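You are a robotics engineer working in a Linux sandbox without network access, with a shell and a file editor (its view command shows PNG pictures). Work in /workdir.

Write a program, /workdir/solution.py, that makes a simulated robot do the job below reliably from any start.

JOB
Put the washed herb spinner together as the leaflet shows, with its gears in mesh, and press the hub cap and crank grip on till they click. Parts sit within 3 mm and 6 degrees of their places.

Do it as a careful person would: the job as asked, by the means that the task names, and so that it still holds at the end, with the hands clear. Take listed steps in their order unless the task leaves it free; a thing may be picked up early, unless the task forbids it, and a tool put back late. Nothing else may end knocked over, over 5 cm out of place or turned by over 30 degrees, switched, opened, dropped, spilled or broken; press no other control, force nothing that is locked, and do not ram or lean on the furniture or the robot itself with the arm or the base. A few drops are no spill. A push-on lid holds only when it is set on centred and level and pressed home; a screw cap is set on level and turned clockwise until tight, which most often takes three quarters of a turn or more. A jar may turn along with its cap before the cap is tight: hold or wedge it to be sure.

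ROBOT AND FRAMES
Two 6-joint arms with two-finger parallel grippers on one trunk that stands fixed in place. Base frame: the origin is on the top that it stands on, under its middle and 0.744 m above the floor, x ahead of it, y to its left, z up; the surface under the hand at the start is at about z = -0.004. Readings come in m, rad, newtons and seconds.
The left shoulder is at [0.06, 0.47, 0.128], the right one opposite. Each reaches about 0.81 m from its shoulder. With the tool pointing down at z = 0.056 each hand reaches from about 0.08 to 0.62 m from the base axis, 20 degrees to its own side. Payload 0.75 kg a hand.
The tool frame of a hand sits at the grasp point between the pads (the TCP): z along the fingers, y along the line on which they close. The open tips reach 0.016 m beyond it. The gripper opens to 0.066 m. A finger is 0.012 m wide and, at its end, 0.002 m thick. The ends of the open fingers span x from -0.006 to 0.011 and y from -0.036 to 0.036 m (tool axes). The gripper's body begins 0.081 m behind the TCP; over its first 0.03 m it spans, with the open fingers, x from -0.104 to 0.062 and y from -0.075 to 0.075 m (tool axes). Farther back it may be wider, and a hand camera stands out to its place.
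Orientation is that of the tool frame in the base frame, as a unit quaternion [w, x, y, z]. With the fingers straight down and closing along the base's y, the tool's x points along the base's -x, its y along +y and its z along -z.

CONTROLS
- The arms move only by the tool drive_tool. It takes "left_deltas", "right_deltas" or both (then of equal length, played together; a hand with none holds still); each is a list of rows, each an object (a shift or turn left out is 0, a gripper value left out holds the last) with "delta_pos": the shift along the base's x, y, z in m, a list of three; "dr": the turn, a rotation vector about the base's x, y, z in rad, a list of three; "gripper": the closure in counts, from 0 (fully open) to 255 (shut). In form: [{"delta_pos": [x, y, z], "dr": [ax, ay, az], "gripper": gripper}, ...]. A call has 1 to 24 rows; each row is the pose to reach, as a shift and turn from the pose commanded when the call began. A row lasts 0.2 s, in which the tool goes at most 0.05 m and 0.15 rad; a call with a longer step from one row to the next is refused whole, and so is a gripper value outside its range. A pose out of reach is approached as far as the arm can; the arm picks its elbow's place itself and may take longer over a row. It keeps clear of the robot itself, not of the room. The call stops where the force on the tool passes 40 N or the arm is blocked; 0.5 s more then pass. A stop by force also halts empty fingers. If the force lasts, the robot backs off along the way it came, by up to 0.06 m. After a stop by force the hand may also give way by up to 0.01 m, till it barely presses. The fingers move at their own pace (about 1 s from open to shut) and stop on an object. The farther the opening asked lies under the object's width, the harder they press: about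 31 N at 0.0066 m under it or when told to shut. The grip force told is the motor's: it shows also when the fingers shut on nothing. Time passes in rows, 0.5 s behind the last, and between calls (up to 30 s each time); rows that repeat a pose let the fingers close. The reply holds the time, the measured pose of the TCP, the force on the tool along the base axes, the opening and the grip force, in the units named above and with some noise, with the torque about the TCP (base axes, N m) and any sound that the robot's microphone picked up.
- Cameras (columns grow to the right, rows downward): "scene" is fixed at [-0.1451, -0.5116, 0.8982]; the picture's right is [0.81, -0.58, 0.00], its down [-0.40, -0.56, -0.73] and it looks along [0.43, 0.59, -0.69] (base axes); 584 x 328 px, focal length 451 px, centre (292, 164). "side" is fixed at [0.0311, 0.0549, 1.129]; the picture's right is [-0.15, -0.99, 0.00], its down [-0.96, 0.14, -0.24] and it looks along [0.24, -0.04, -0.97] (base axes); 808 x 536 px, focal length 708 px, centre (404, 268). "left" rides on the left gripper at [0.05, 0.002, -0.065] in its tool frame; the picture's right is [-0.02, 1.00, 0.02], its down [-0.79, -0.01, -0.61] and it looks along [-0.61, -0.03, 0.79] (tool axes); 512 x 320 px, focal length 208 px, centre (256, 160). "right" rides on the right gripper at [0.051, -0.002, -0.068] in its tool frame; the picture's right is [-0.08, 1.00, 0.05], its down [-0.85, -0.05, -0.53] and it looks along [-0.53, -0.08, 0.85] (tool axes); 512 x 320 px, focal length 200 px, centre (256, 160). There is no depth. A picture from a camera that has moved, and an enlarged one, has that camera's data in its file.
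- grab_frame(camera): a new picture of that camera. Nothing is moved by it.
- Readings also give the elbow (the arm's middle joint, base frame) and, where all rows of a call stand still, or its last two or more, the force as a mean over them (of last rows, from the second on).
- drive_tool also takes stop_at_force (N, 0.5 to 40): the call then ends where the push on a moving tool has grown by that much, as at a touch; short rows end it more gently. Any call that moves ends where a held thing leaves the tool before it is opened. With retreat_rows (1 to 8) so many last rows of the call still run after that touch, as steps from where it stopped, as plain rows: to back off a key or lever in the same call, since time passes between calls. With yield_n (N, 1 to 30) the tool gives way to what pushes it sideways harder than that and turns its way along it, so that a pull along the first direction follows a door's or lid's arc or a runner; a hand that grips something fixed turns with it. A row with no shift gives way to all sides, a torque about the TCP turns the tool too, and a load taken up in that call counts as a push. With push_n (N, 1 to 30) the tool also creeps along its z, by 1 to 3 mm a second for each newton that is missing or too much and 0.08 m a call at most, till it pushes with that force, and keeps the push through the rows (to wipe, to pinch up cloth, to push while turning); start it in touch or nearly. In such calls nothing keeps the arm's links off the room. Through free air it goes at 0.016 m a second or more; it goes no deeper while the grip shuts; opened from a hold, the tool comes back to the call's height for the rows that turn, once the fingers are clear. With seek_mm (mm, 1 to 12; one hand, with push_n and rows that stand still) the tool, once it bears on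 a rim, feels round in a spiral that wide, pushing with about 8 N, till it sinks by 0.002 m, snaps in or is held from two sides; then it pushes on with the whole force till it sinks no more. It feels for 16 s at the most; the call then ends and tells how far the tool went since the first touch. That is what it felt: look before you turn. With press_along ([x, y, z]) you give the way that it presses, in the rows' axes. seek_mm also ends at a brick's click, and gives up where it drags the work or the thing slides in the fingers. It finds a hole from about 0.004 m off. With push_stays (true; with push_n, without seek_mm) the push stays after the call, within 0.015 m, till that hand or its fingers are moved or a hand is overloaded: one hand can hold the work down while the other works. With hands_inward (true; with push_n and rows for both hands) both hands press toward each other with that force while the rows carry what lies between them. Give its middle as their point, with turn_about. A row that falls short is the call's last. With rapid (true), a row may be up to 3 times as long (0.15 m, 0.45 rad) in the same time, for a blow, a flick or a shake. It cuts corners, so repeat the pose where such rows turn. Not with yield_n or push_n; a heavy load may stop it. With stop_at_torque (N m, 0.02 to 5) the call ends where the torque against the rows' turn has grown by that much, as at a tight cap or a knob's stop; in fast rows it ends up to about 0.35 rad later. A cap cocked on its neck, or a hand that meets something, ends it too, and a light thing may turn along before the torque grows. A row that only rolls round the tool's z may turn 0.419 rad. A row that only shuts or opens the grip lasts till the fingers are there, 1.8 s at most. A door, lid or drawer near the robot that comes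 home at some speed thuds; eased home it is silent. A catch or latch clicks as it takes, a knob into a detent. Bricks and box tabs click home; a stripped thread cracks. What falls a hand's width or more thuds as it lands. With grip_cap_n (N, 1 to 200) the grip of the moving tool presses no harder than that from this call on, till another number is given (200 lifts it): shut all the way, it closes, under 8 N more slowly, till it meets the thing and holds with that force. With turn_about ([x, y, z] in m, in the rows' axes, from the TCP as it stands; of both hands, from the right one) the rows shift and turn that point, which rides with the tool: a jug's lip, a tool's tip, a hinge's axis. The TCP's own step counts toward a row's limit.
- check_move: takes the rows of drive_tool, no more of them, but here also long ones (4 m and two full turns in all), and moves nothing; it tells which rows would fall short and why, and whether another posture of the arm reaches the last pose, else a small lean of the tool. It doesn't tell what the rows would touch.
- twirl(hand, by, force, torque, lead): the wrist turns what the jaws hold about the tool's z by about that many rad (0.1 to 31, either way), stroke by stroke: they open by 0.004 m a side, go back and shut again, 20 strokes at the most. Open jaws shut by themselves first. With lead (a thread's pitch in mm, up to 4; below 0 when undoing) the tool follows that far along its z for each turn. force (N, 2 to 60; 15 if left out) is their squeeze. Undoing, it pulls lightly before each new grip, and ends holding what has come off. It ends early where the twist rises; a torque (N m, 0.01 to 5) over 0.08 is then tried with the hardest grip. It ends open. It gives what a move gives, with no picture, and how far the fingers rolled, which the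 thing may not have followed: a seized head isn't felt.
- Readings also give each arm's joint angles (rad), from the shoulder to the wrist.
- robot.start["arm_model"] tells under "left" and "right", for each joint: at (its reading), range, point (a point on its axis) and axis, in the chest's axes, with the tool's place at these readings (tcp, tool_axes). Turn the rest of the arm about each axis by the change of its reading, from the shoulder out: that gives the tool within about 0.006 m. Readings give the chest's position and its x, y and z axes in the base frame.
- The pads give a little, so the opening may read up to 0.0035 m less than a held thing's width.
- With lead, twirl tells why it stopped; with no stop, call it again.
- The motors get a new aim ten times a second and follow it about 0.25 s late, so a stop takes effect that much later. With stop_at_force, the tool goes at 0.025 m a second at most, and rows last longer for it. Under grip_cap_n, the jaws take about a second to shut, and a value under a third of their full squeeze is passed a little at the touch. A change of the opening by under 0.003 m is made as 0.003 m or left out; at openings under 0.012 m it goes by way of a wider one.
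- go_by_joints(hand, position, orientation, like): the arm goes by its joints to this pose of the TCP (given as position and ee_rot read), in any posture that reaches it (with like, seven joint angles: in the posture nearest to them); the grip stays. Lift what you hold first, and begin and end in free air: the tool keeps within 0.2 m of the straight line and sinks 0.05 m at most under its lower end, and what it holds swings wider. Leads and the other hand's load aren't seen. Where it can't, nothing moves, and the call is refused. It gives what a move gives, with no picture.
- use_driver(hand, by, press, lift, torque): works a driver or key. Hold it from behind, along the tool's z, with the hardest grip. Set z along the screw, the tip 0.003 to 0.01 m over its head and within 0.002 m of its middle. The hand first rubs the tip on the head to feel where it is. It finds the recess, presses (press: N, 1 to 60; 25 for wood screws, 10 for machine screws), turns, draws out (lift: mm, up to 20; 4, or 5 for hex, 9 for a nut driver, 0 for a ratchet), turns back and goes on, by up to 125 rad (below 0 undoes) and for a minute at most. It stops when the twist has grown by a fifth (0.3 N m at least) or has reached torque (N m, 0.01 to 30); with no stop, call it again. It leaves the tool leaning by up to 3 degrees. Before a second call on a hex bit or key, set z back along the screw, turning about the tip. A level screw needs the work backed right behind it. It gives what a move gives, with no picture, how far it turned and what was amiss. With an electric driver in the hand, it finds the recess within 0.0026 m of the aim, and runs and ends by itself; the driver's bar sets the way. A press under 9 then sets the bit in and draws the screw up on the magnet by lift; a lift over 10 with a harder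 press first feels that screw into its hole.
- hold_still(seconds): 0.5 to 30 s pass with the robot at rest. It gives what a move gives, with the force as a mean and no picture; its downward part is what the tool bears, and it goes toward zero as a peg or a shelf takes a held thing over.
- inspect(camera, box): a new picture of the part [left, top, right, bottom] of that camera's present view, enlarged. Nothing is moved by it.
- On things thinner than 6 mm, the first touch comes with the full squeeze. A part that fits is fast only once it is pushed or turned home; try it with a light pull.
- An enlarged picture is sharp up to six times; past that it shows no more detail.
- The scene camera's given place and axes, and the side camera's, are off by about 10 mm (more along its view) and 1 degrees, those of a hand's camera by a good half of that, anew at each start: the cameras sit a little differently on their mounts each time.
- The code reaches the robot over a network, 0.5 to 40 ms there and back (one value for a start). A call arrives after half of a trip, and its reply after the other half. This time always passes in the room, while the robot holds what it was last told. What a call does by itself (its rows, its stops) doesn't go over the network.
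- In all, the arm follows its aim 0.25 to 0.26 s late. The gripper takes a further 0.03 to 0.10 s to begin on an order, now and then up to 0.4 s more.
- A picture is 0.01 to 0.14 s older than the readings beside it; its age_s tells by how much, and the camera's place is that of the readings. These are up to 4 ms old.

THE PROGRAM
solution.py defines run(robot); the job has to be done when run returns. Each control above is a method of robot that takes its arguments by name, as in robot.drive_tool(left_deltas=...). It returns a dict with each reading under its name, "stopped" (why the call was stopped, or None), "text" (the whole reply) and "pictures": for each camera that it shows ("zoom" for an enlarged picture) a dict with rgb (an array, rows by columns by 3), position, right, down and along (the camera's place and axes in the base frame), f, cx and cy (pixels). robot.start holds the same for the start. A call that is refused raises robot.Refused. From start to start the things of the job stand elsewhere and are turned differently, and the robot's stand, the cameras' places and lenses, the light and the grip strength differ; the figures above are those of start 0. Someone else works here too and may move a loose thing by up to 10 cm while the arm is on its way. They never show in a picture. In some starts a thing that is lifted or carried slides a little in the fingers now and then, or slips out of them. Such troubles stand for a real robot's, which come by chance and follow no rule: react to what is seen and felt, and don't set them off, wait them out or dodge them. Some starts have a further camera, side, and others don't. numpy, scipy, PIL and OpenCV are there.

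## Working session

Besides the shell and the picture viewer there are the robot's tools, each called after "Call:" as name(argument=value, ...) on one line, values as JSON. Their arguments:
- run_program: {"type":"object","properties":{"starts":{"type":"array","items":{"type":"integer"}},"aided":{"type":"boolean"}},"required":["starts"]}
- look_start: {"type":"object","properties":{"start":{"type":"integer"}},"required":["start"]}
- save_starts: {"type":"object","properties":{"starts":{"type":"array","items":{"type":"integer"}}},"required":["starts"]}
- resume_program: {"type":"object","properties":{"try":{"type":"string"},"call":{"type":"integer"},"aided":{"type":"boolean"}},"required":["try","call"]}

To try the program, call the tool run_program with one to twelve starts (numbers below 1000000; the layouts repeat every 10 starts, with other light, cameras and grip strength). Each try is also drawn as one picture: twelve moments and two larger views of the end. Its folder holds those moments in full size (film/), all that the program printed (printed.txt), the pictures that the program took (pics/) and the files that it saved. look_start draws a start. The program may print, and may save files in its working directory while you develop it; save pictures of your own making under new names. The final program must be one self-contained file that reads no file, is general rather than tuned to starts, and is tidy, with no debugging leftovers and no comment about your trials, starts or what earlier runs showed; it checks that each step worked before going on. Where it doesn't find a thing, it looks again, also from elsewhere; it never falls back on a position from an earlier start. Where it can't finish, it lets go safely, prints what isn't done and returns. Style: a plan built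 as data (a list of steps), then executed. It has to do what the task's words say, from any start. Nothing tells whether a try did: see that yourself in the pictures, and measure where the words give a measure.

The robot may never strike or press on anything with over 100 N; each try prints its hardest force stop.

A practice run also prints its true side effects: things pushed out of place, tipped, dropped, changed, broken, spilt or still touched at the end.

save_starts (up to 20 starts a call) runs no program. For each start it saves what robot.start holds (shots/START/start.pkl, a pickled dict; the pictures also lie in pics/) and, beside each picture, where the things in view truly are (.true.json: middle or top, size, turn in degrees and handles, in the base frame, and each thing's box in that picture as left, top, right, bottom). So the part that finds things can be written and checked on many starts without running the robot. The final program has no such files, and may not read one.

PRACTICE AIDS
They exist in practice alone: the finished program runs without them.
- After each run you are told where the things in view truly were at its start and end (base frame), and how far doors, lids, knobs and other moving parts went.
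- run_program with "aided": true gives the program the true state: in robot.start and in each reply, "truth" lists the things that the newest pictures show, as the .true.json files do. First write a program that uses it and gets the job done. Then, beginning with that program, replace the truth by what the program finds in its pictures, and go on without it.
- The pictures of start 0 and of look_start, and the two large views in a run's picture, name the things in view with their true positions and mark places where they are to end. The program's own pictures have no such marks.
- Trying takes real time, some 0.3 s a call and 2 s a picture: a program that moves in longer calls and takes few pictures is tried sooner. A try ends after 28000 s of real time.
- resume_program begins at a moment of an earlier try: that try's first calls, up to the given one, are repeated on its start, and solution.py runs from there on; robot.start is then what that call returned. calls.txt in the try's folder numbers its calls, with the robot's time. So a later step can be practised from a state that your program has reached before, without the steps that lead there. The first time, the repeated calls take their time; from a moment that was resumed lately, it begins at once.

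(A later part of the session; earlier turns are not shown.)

View /workdir/tmp/chk183b.png

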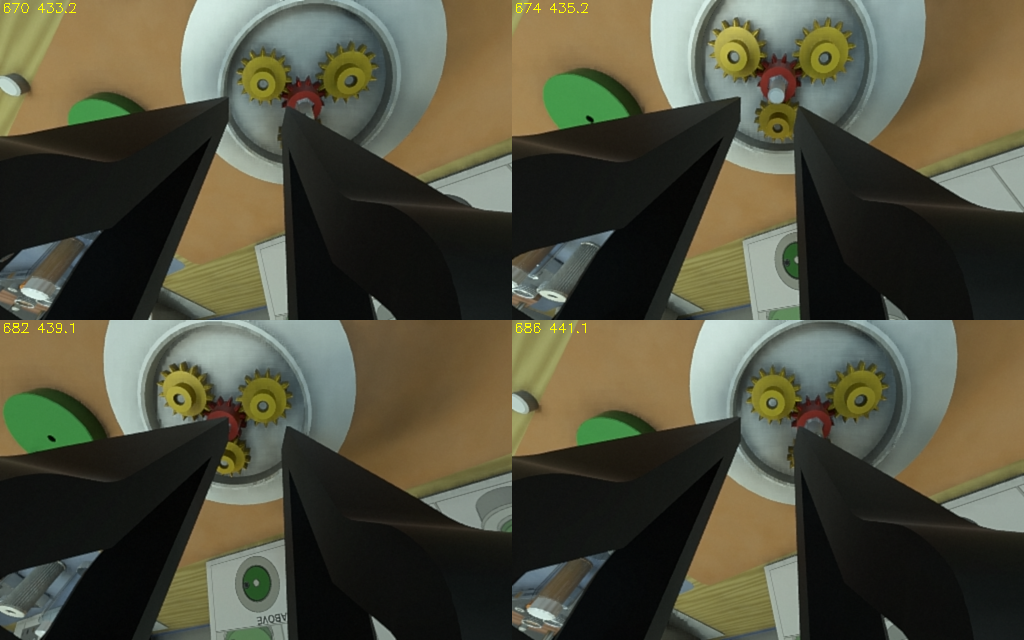

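View /workdir/tmp/scan180.png

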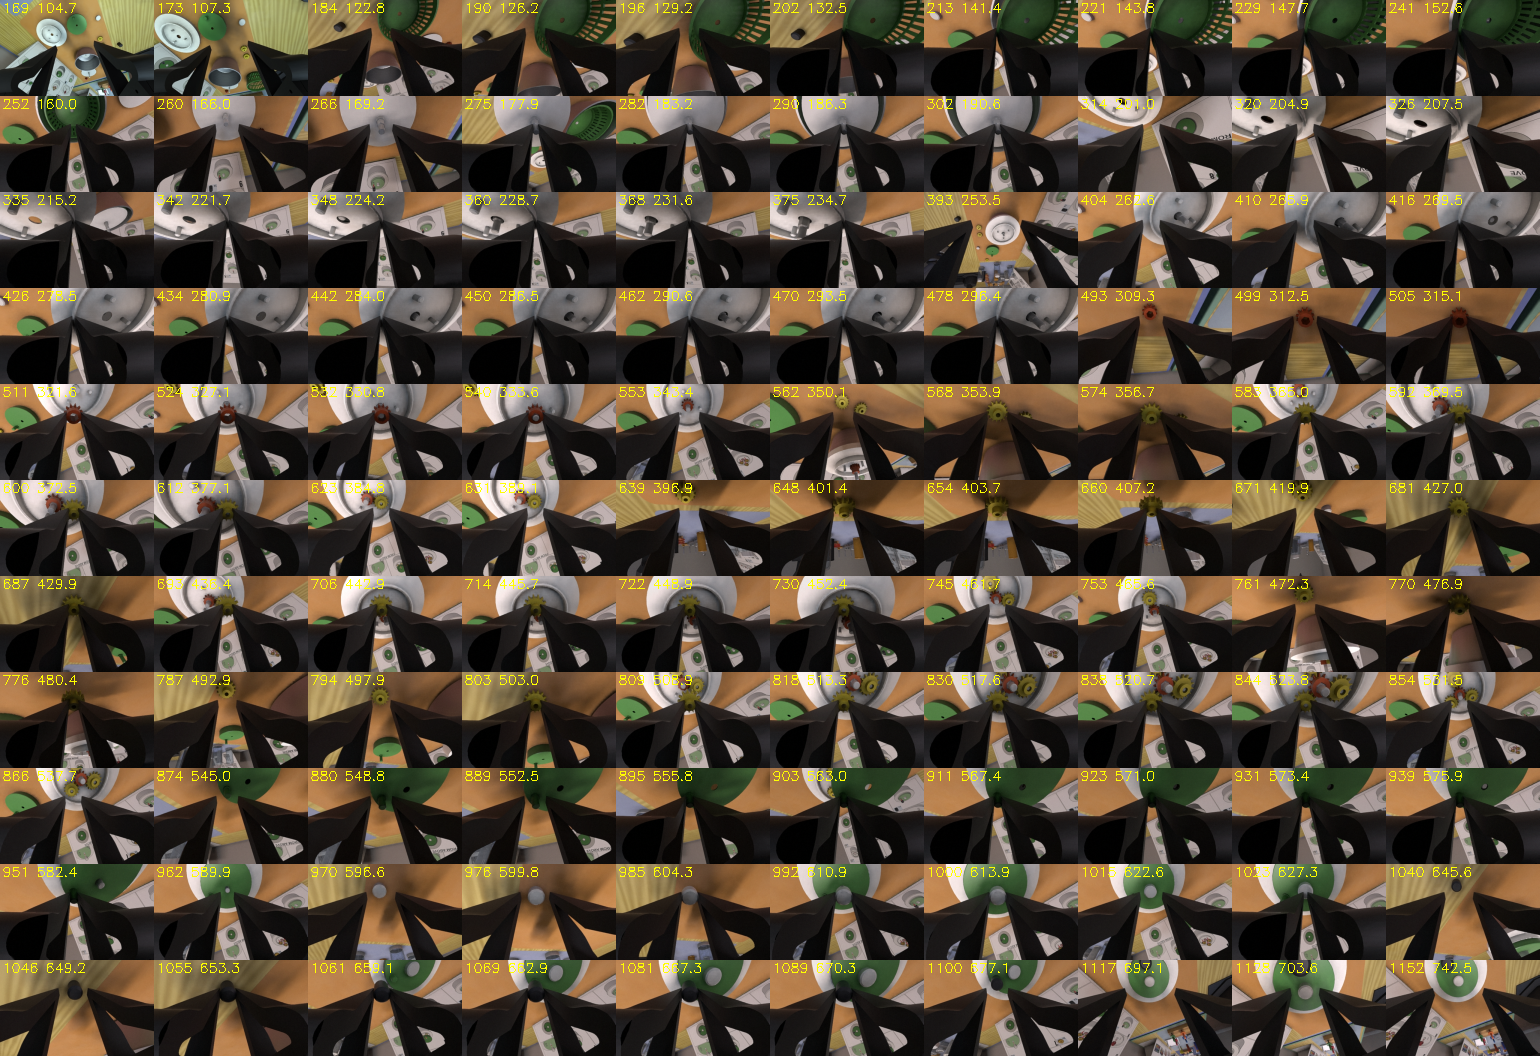

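View /workdir/tmp/scan176.png

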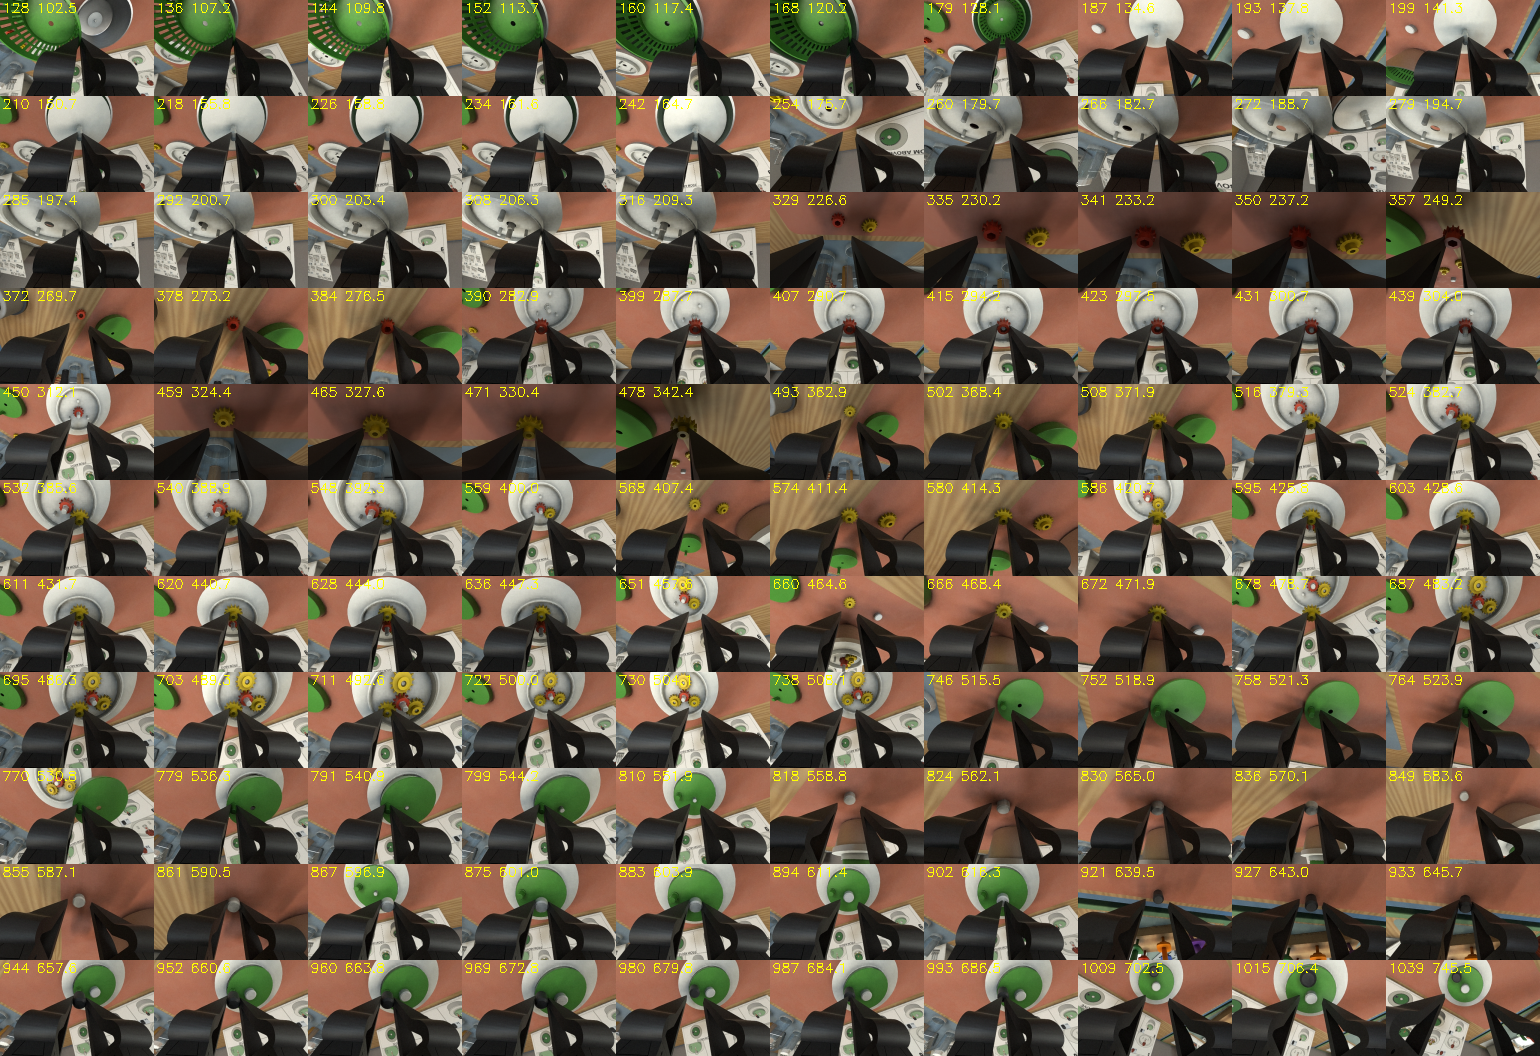

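View /workdir/tmp/scan182.png

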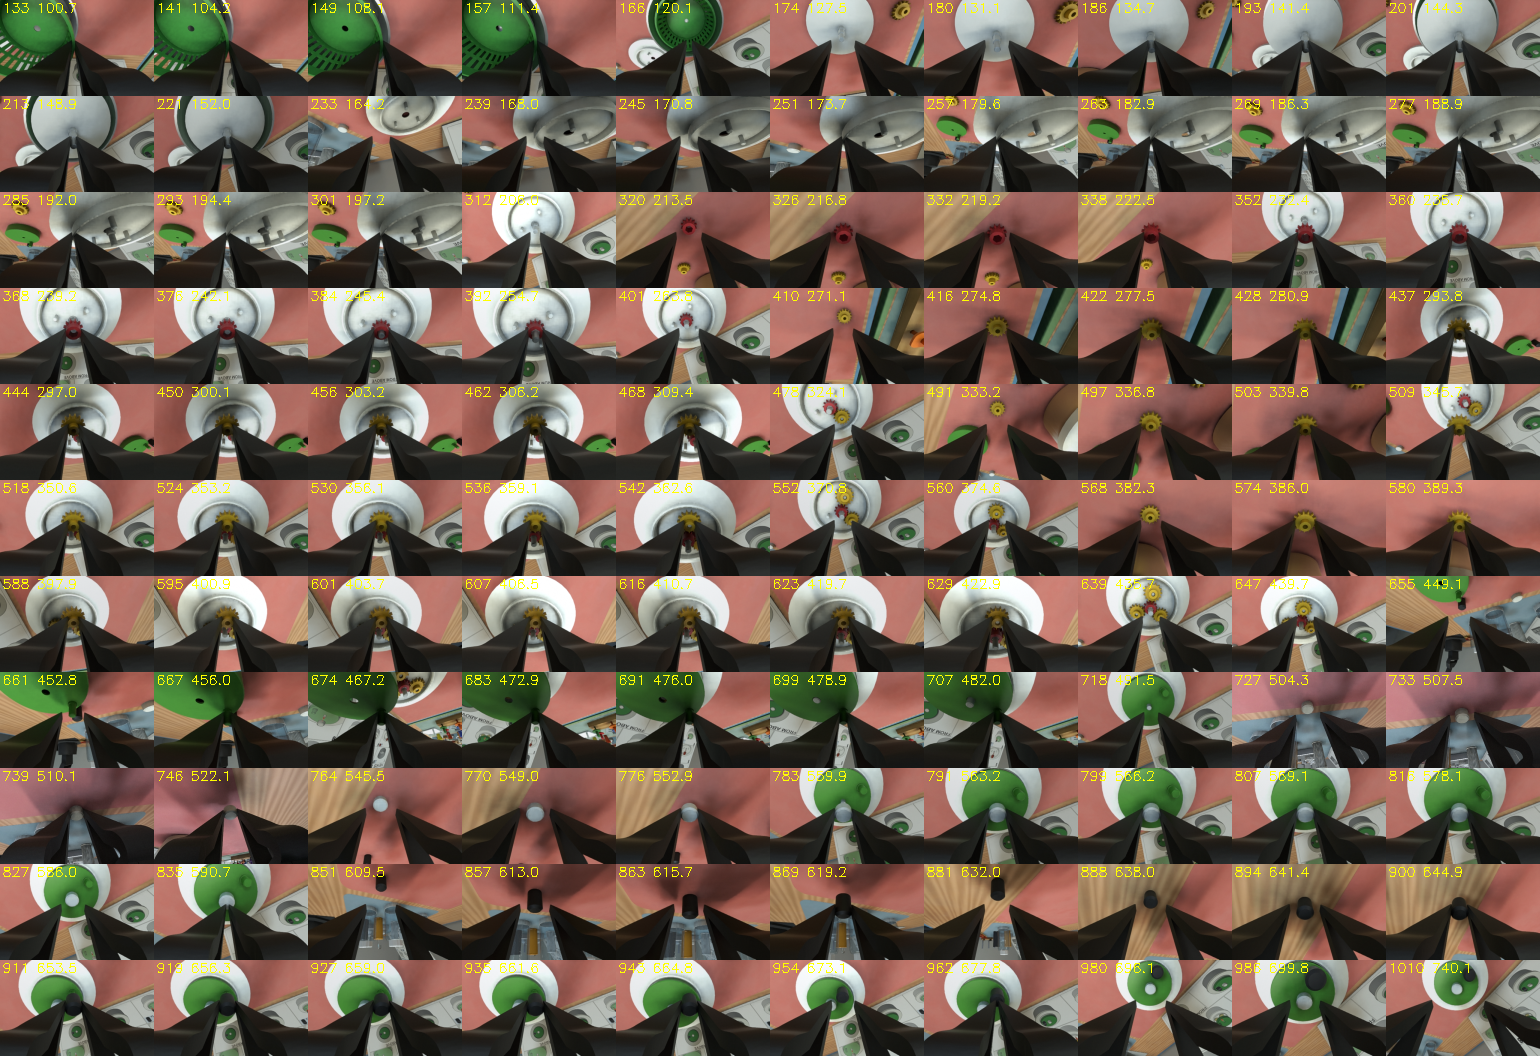

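View /workdir/tmp/scan184.png

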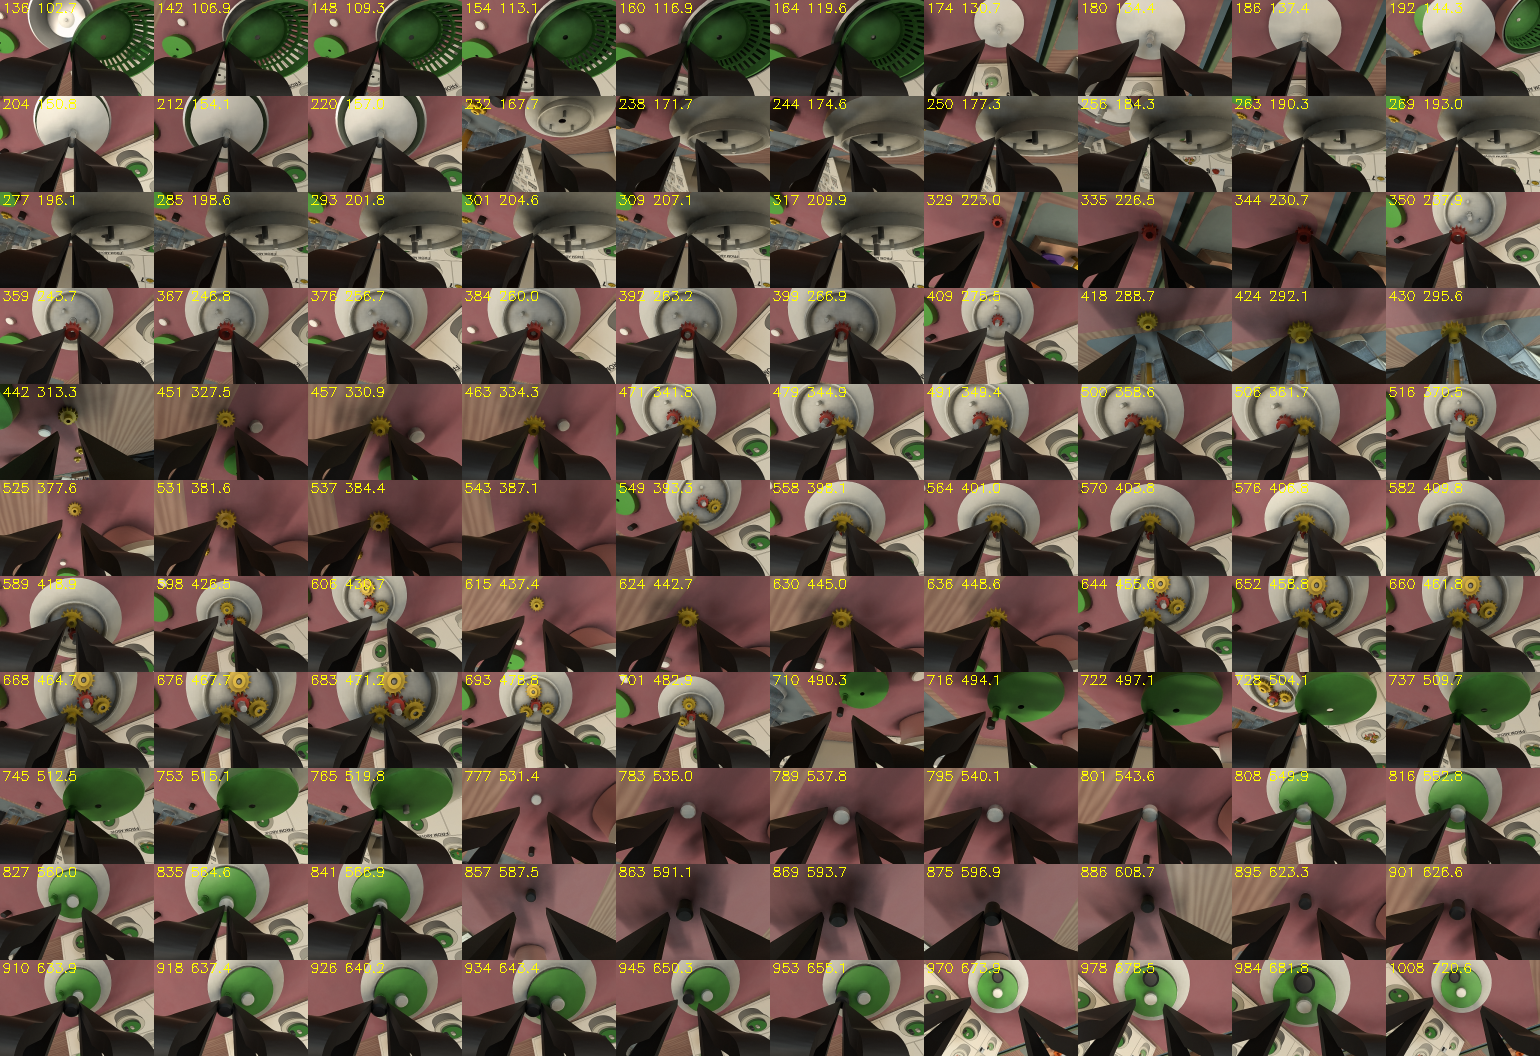

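View /workdir/tmp/scan179.png

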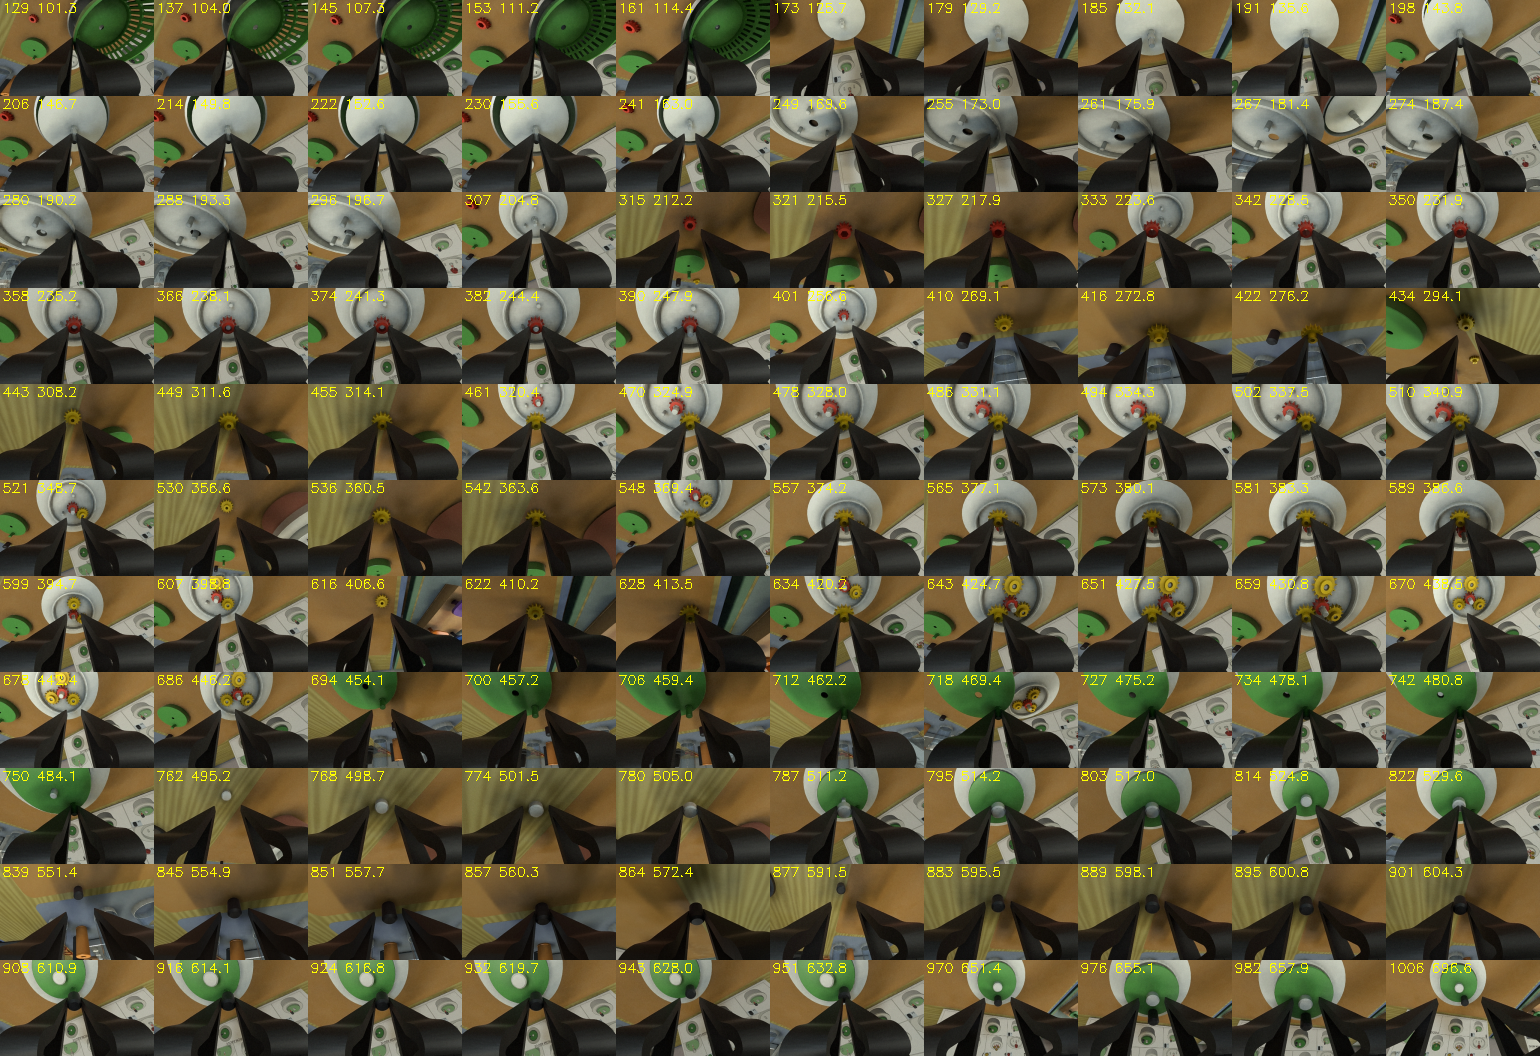

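```bash
cd /workdir && grep -n -i -E "def (restage|regrip|stage|set_down|put_down|shift|relay|fetch|pick|park)[a-z_]*" -A2 solution.py | cut -c1-170 | head -40
```

```text
51:def shifted(frame, shift):
52-    return pose(frame[:3, :3], frame[:3, 3] + shift)
53-
--
1565:    def park(self, arm):
1566-        arm.travel(pose(facing(0), arm.chain.shoulder + (0.22, 0, 0.14)), 0.19)
1567-
--
1670:    def pick(self, part, grasp):
1671-        arm, scene = grasp.arm, self.scene
1672-        self.take_hold(part, grasp)
--
1686:    def set_down(self, arm):
1687-        """Stands the held part, if there is one, on a free spot of the table."""
1688-        part = arm.load
--
1708:    def shift(self, part, grasp):
1709-        """Takes a part to a free spot, with whichever arm the grasp is for."""
1710-        if grasp.arm is self.helper:
--
1728:    def fetch(self, part):
1729-        """Gets a part into the fitting hand; by way of a handier spot, where it can't be taken as it lies."""
1730-        self.stand_up(part)
```

View /workdir/tmp/scan177.png

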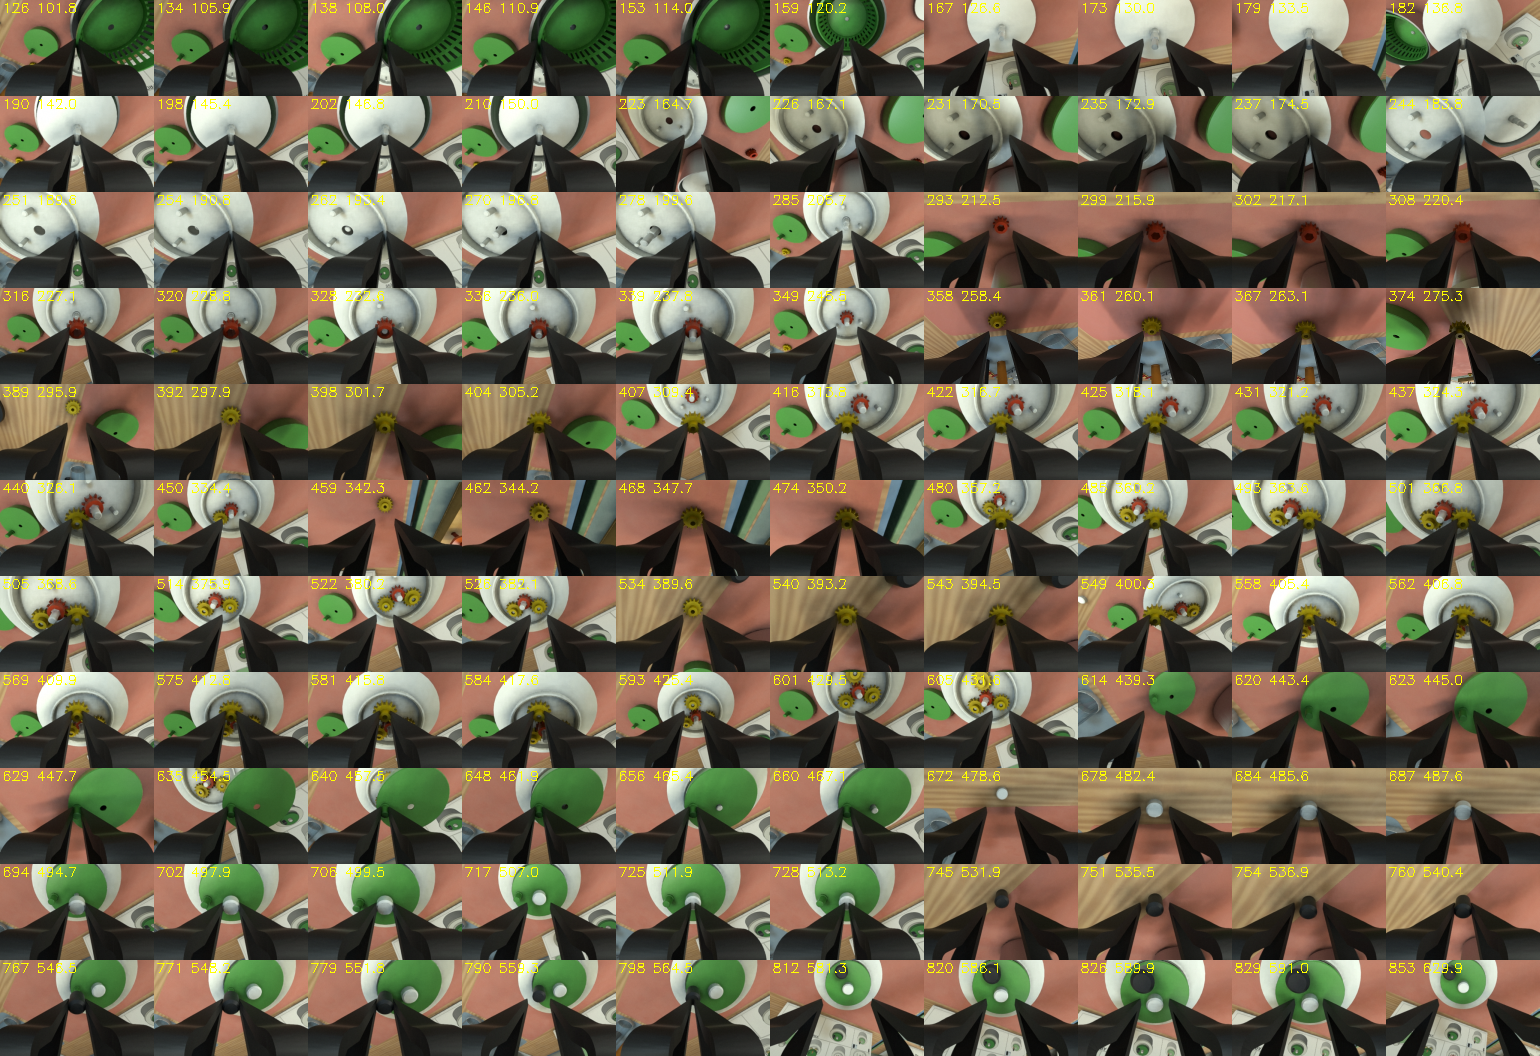

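View /workdir/tmp/scan178.png

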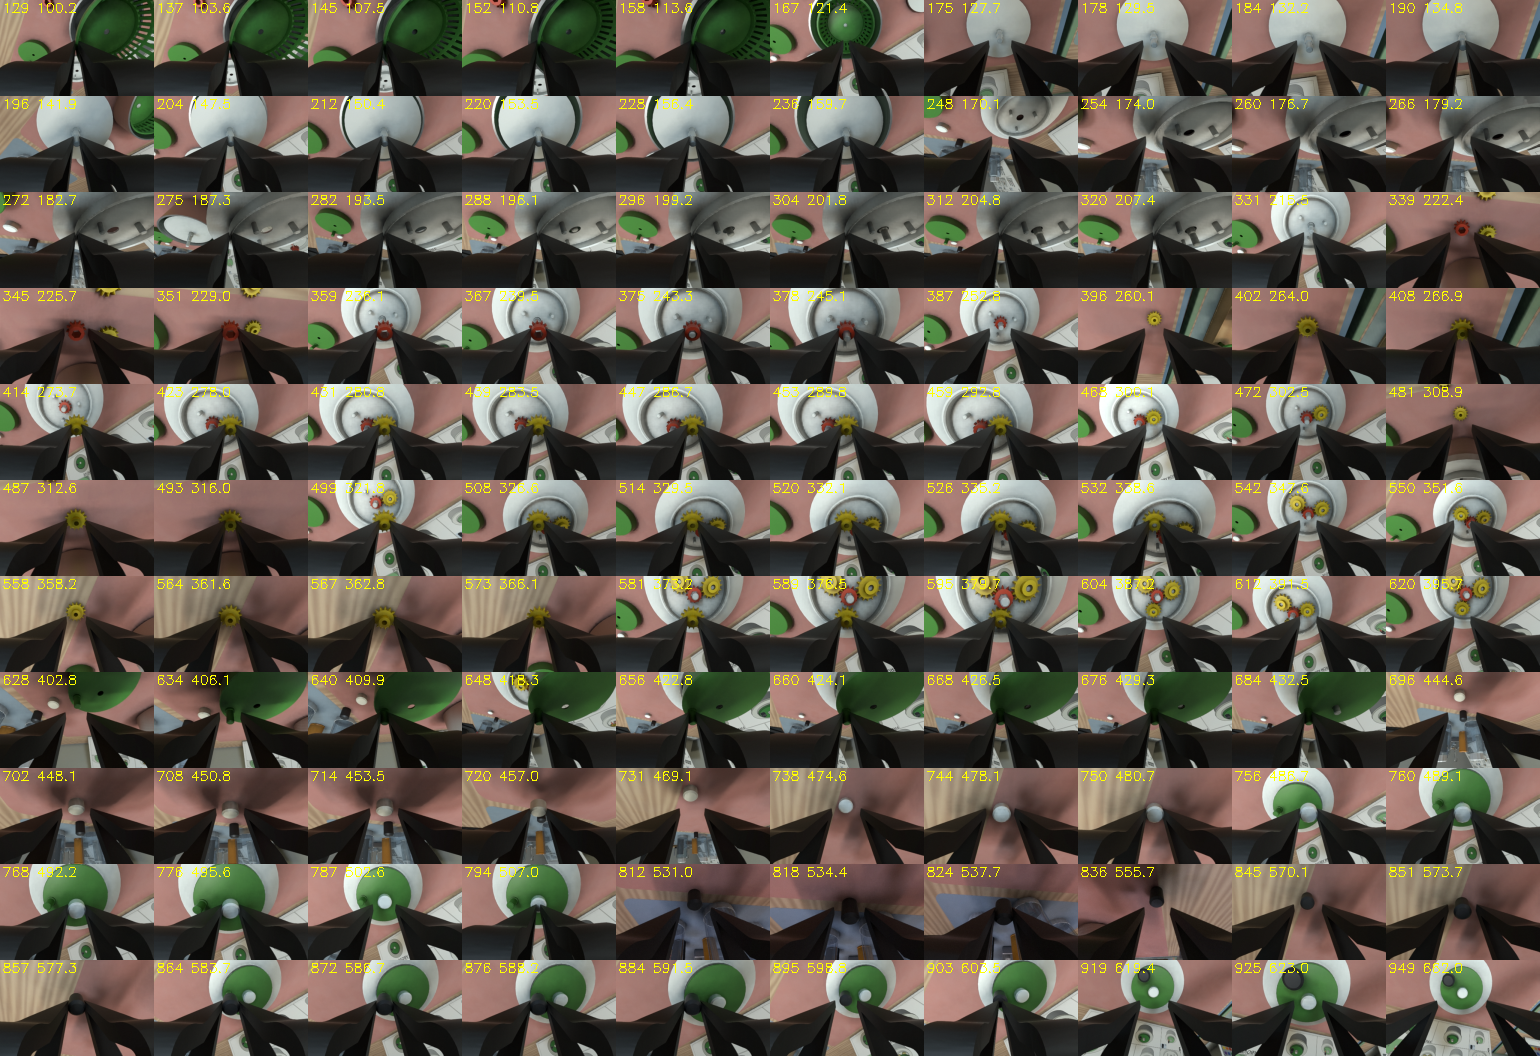

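View /workdir/tmp/scan181.png

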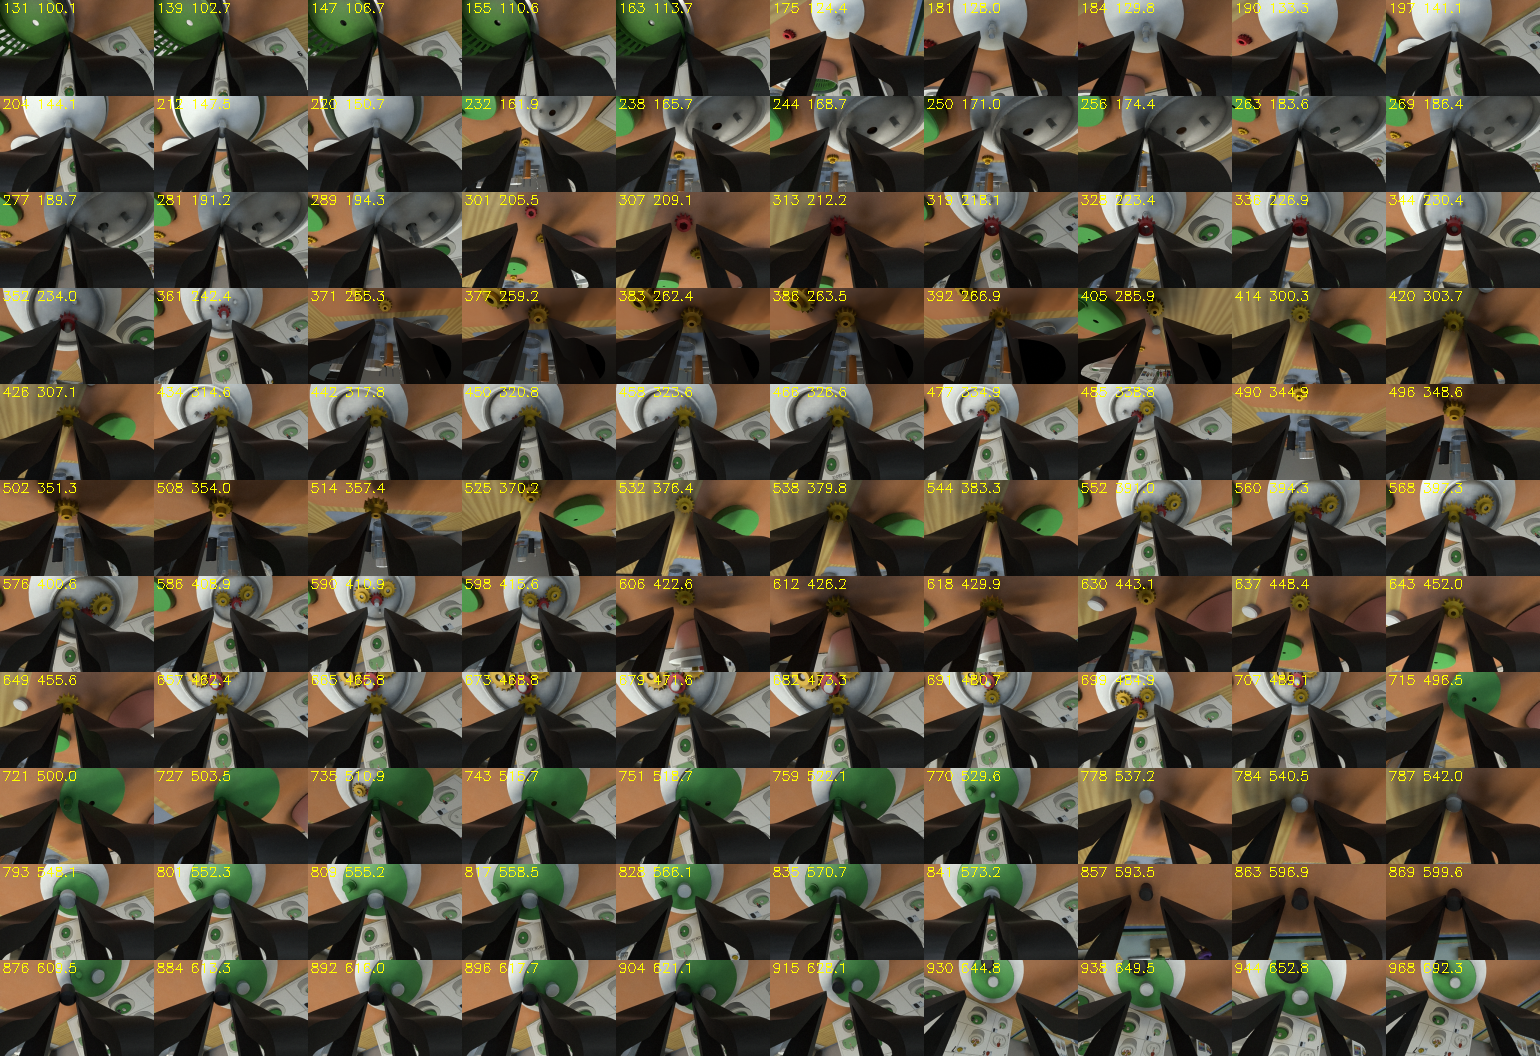

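View /workdir/tmp/scan183.png

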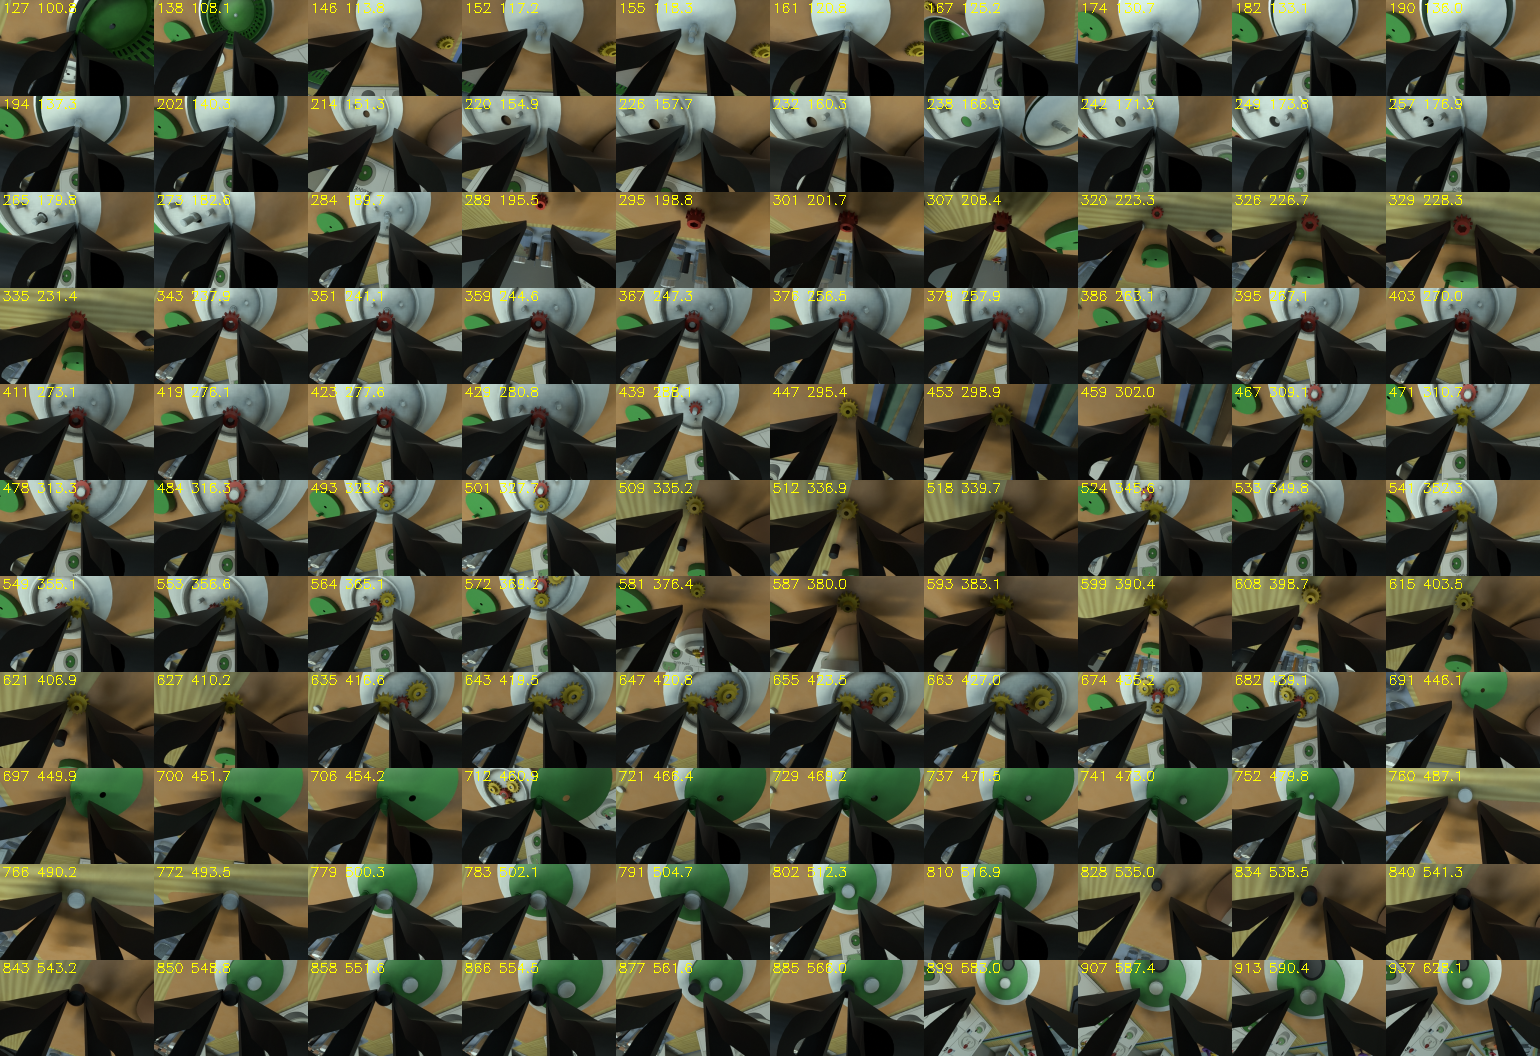

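View /workdir/tmp/scan185.png

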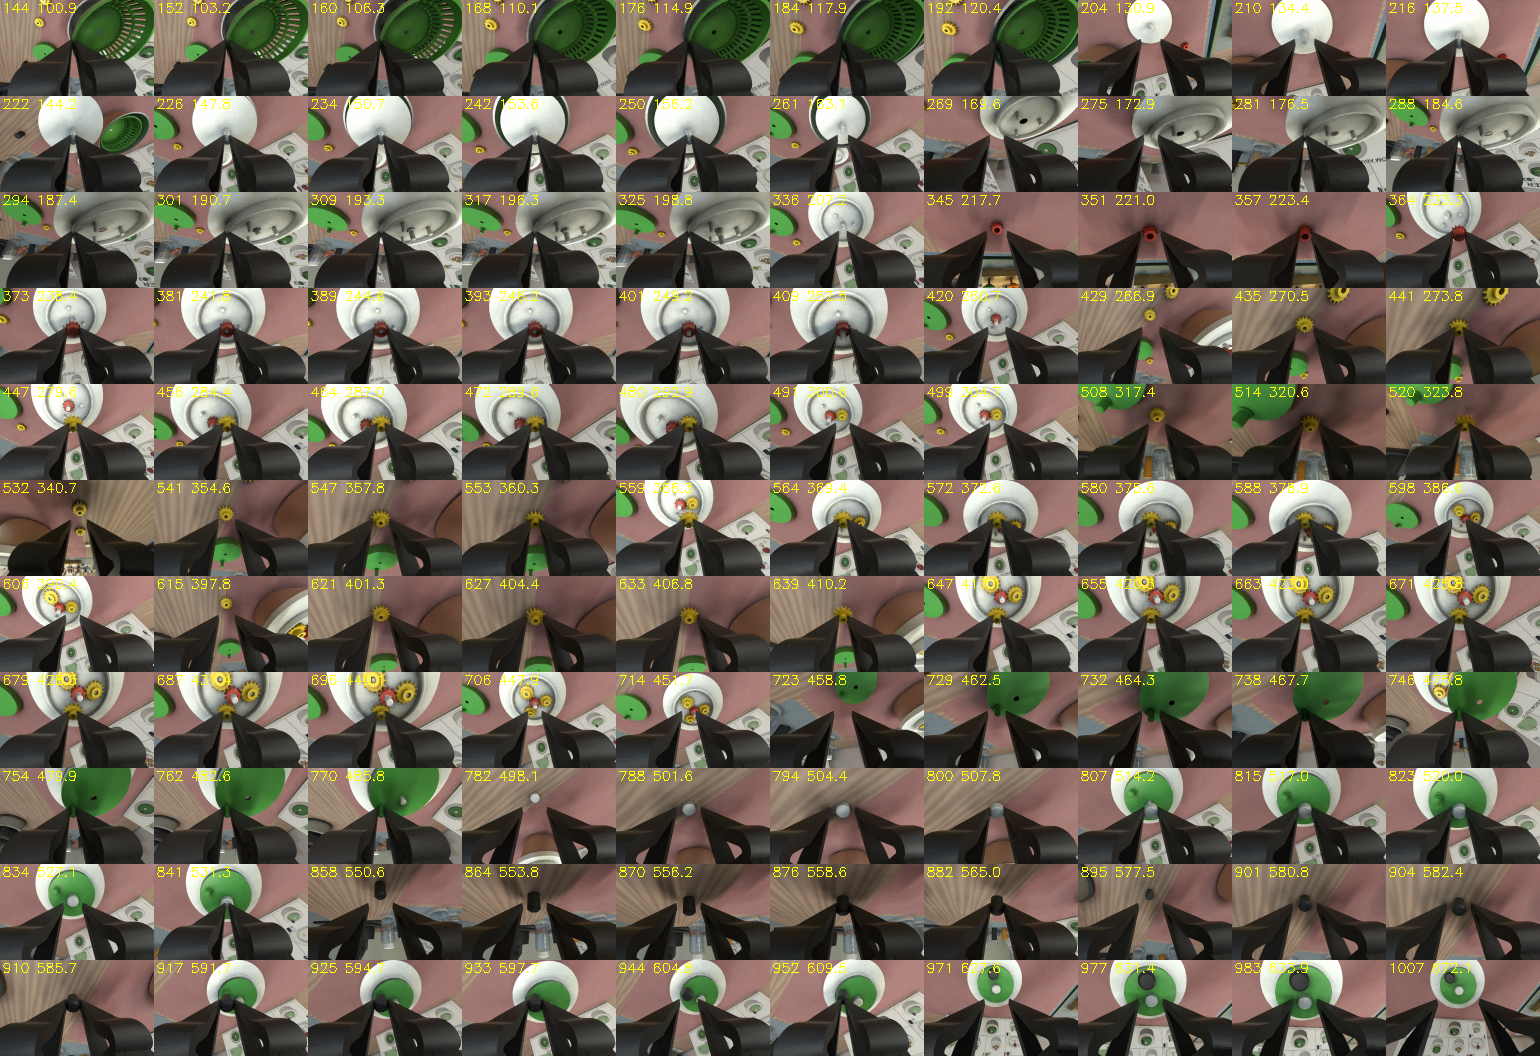

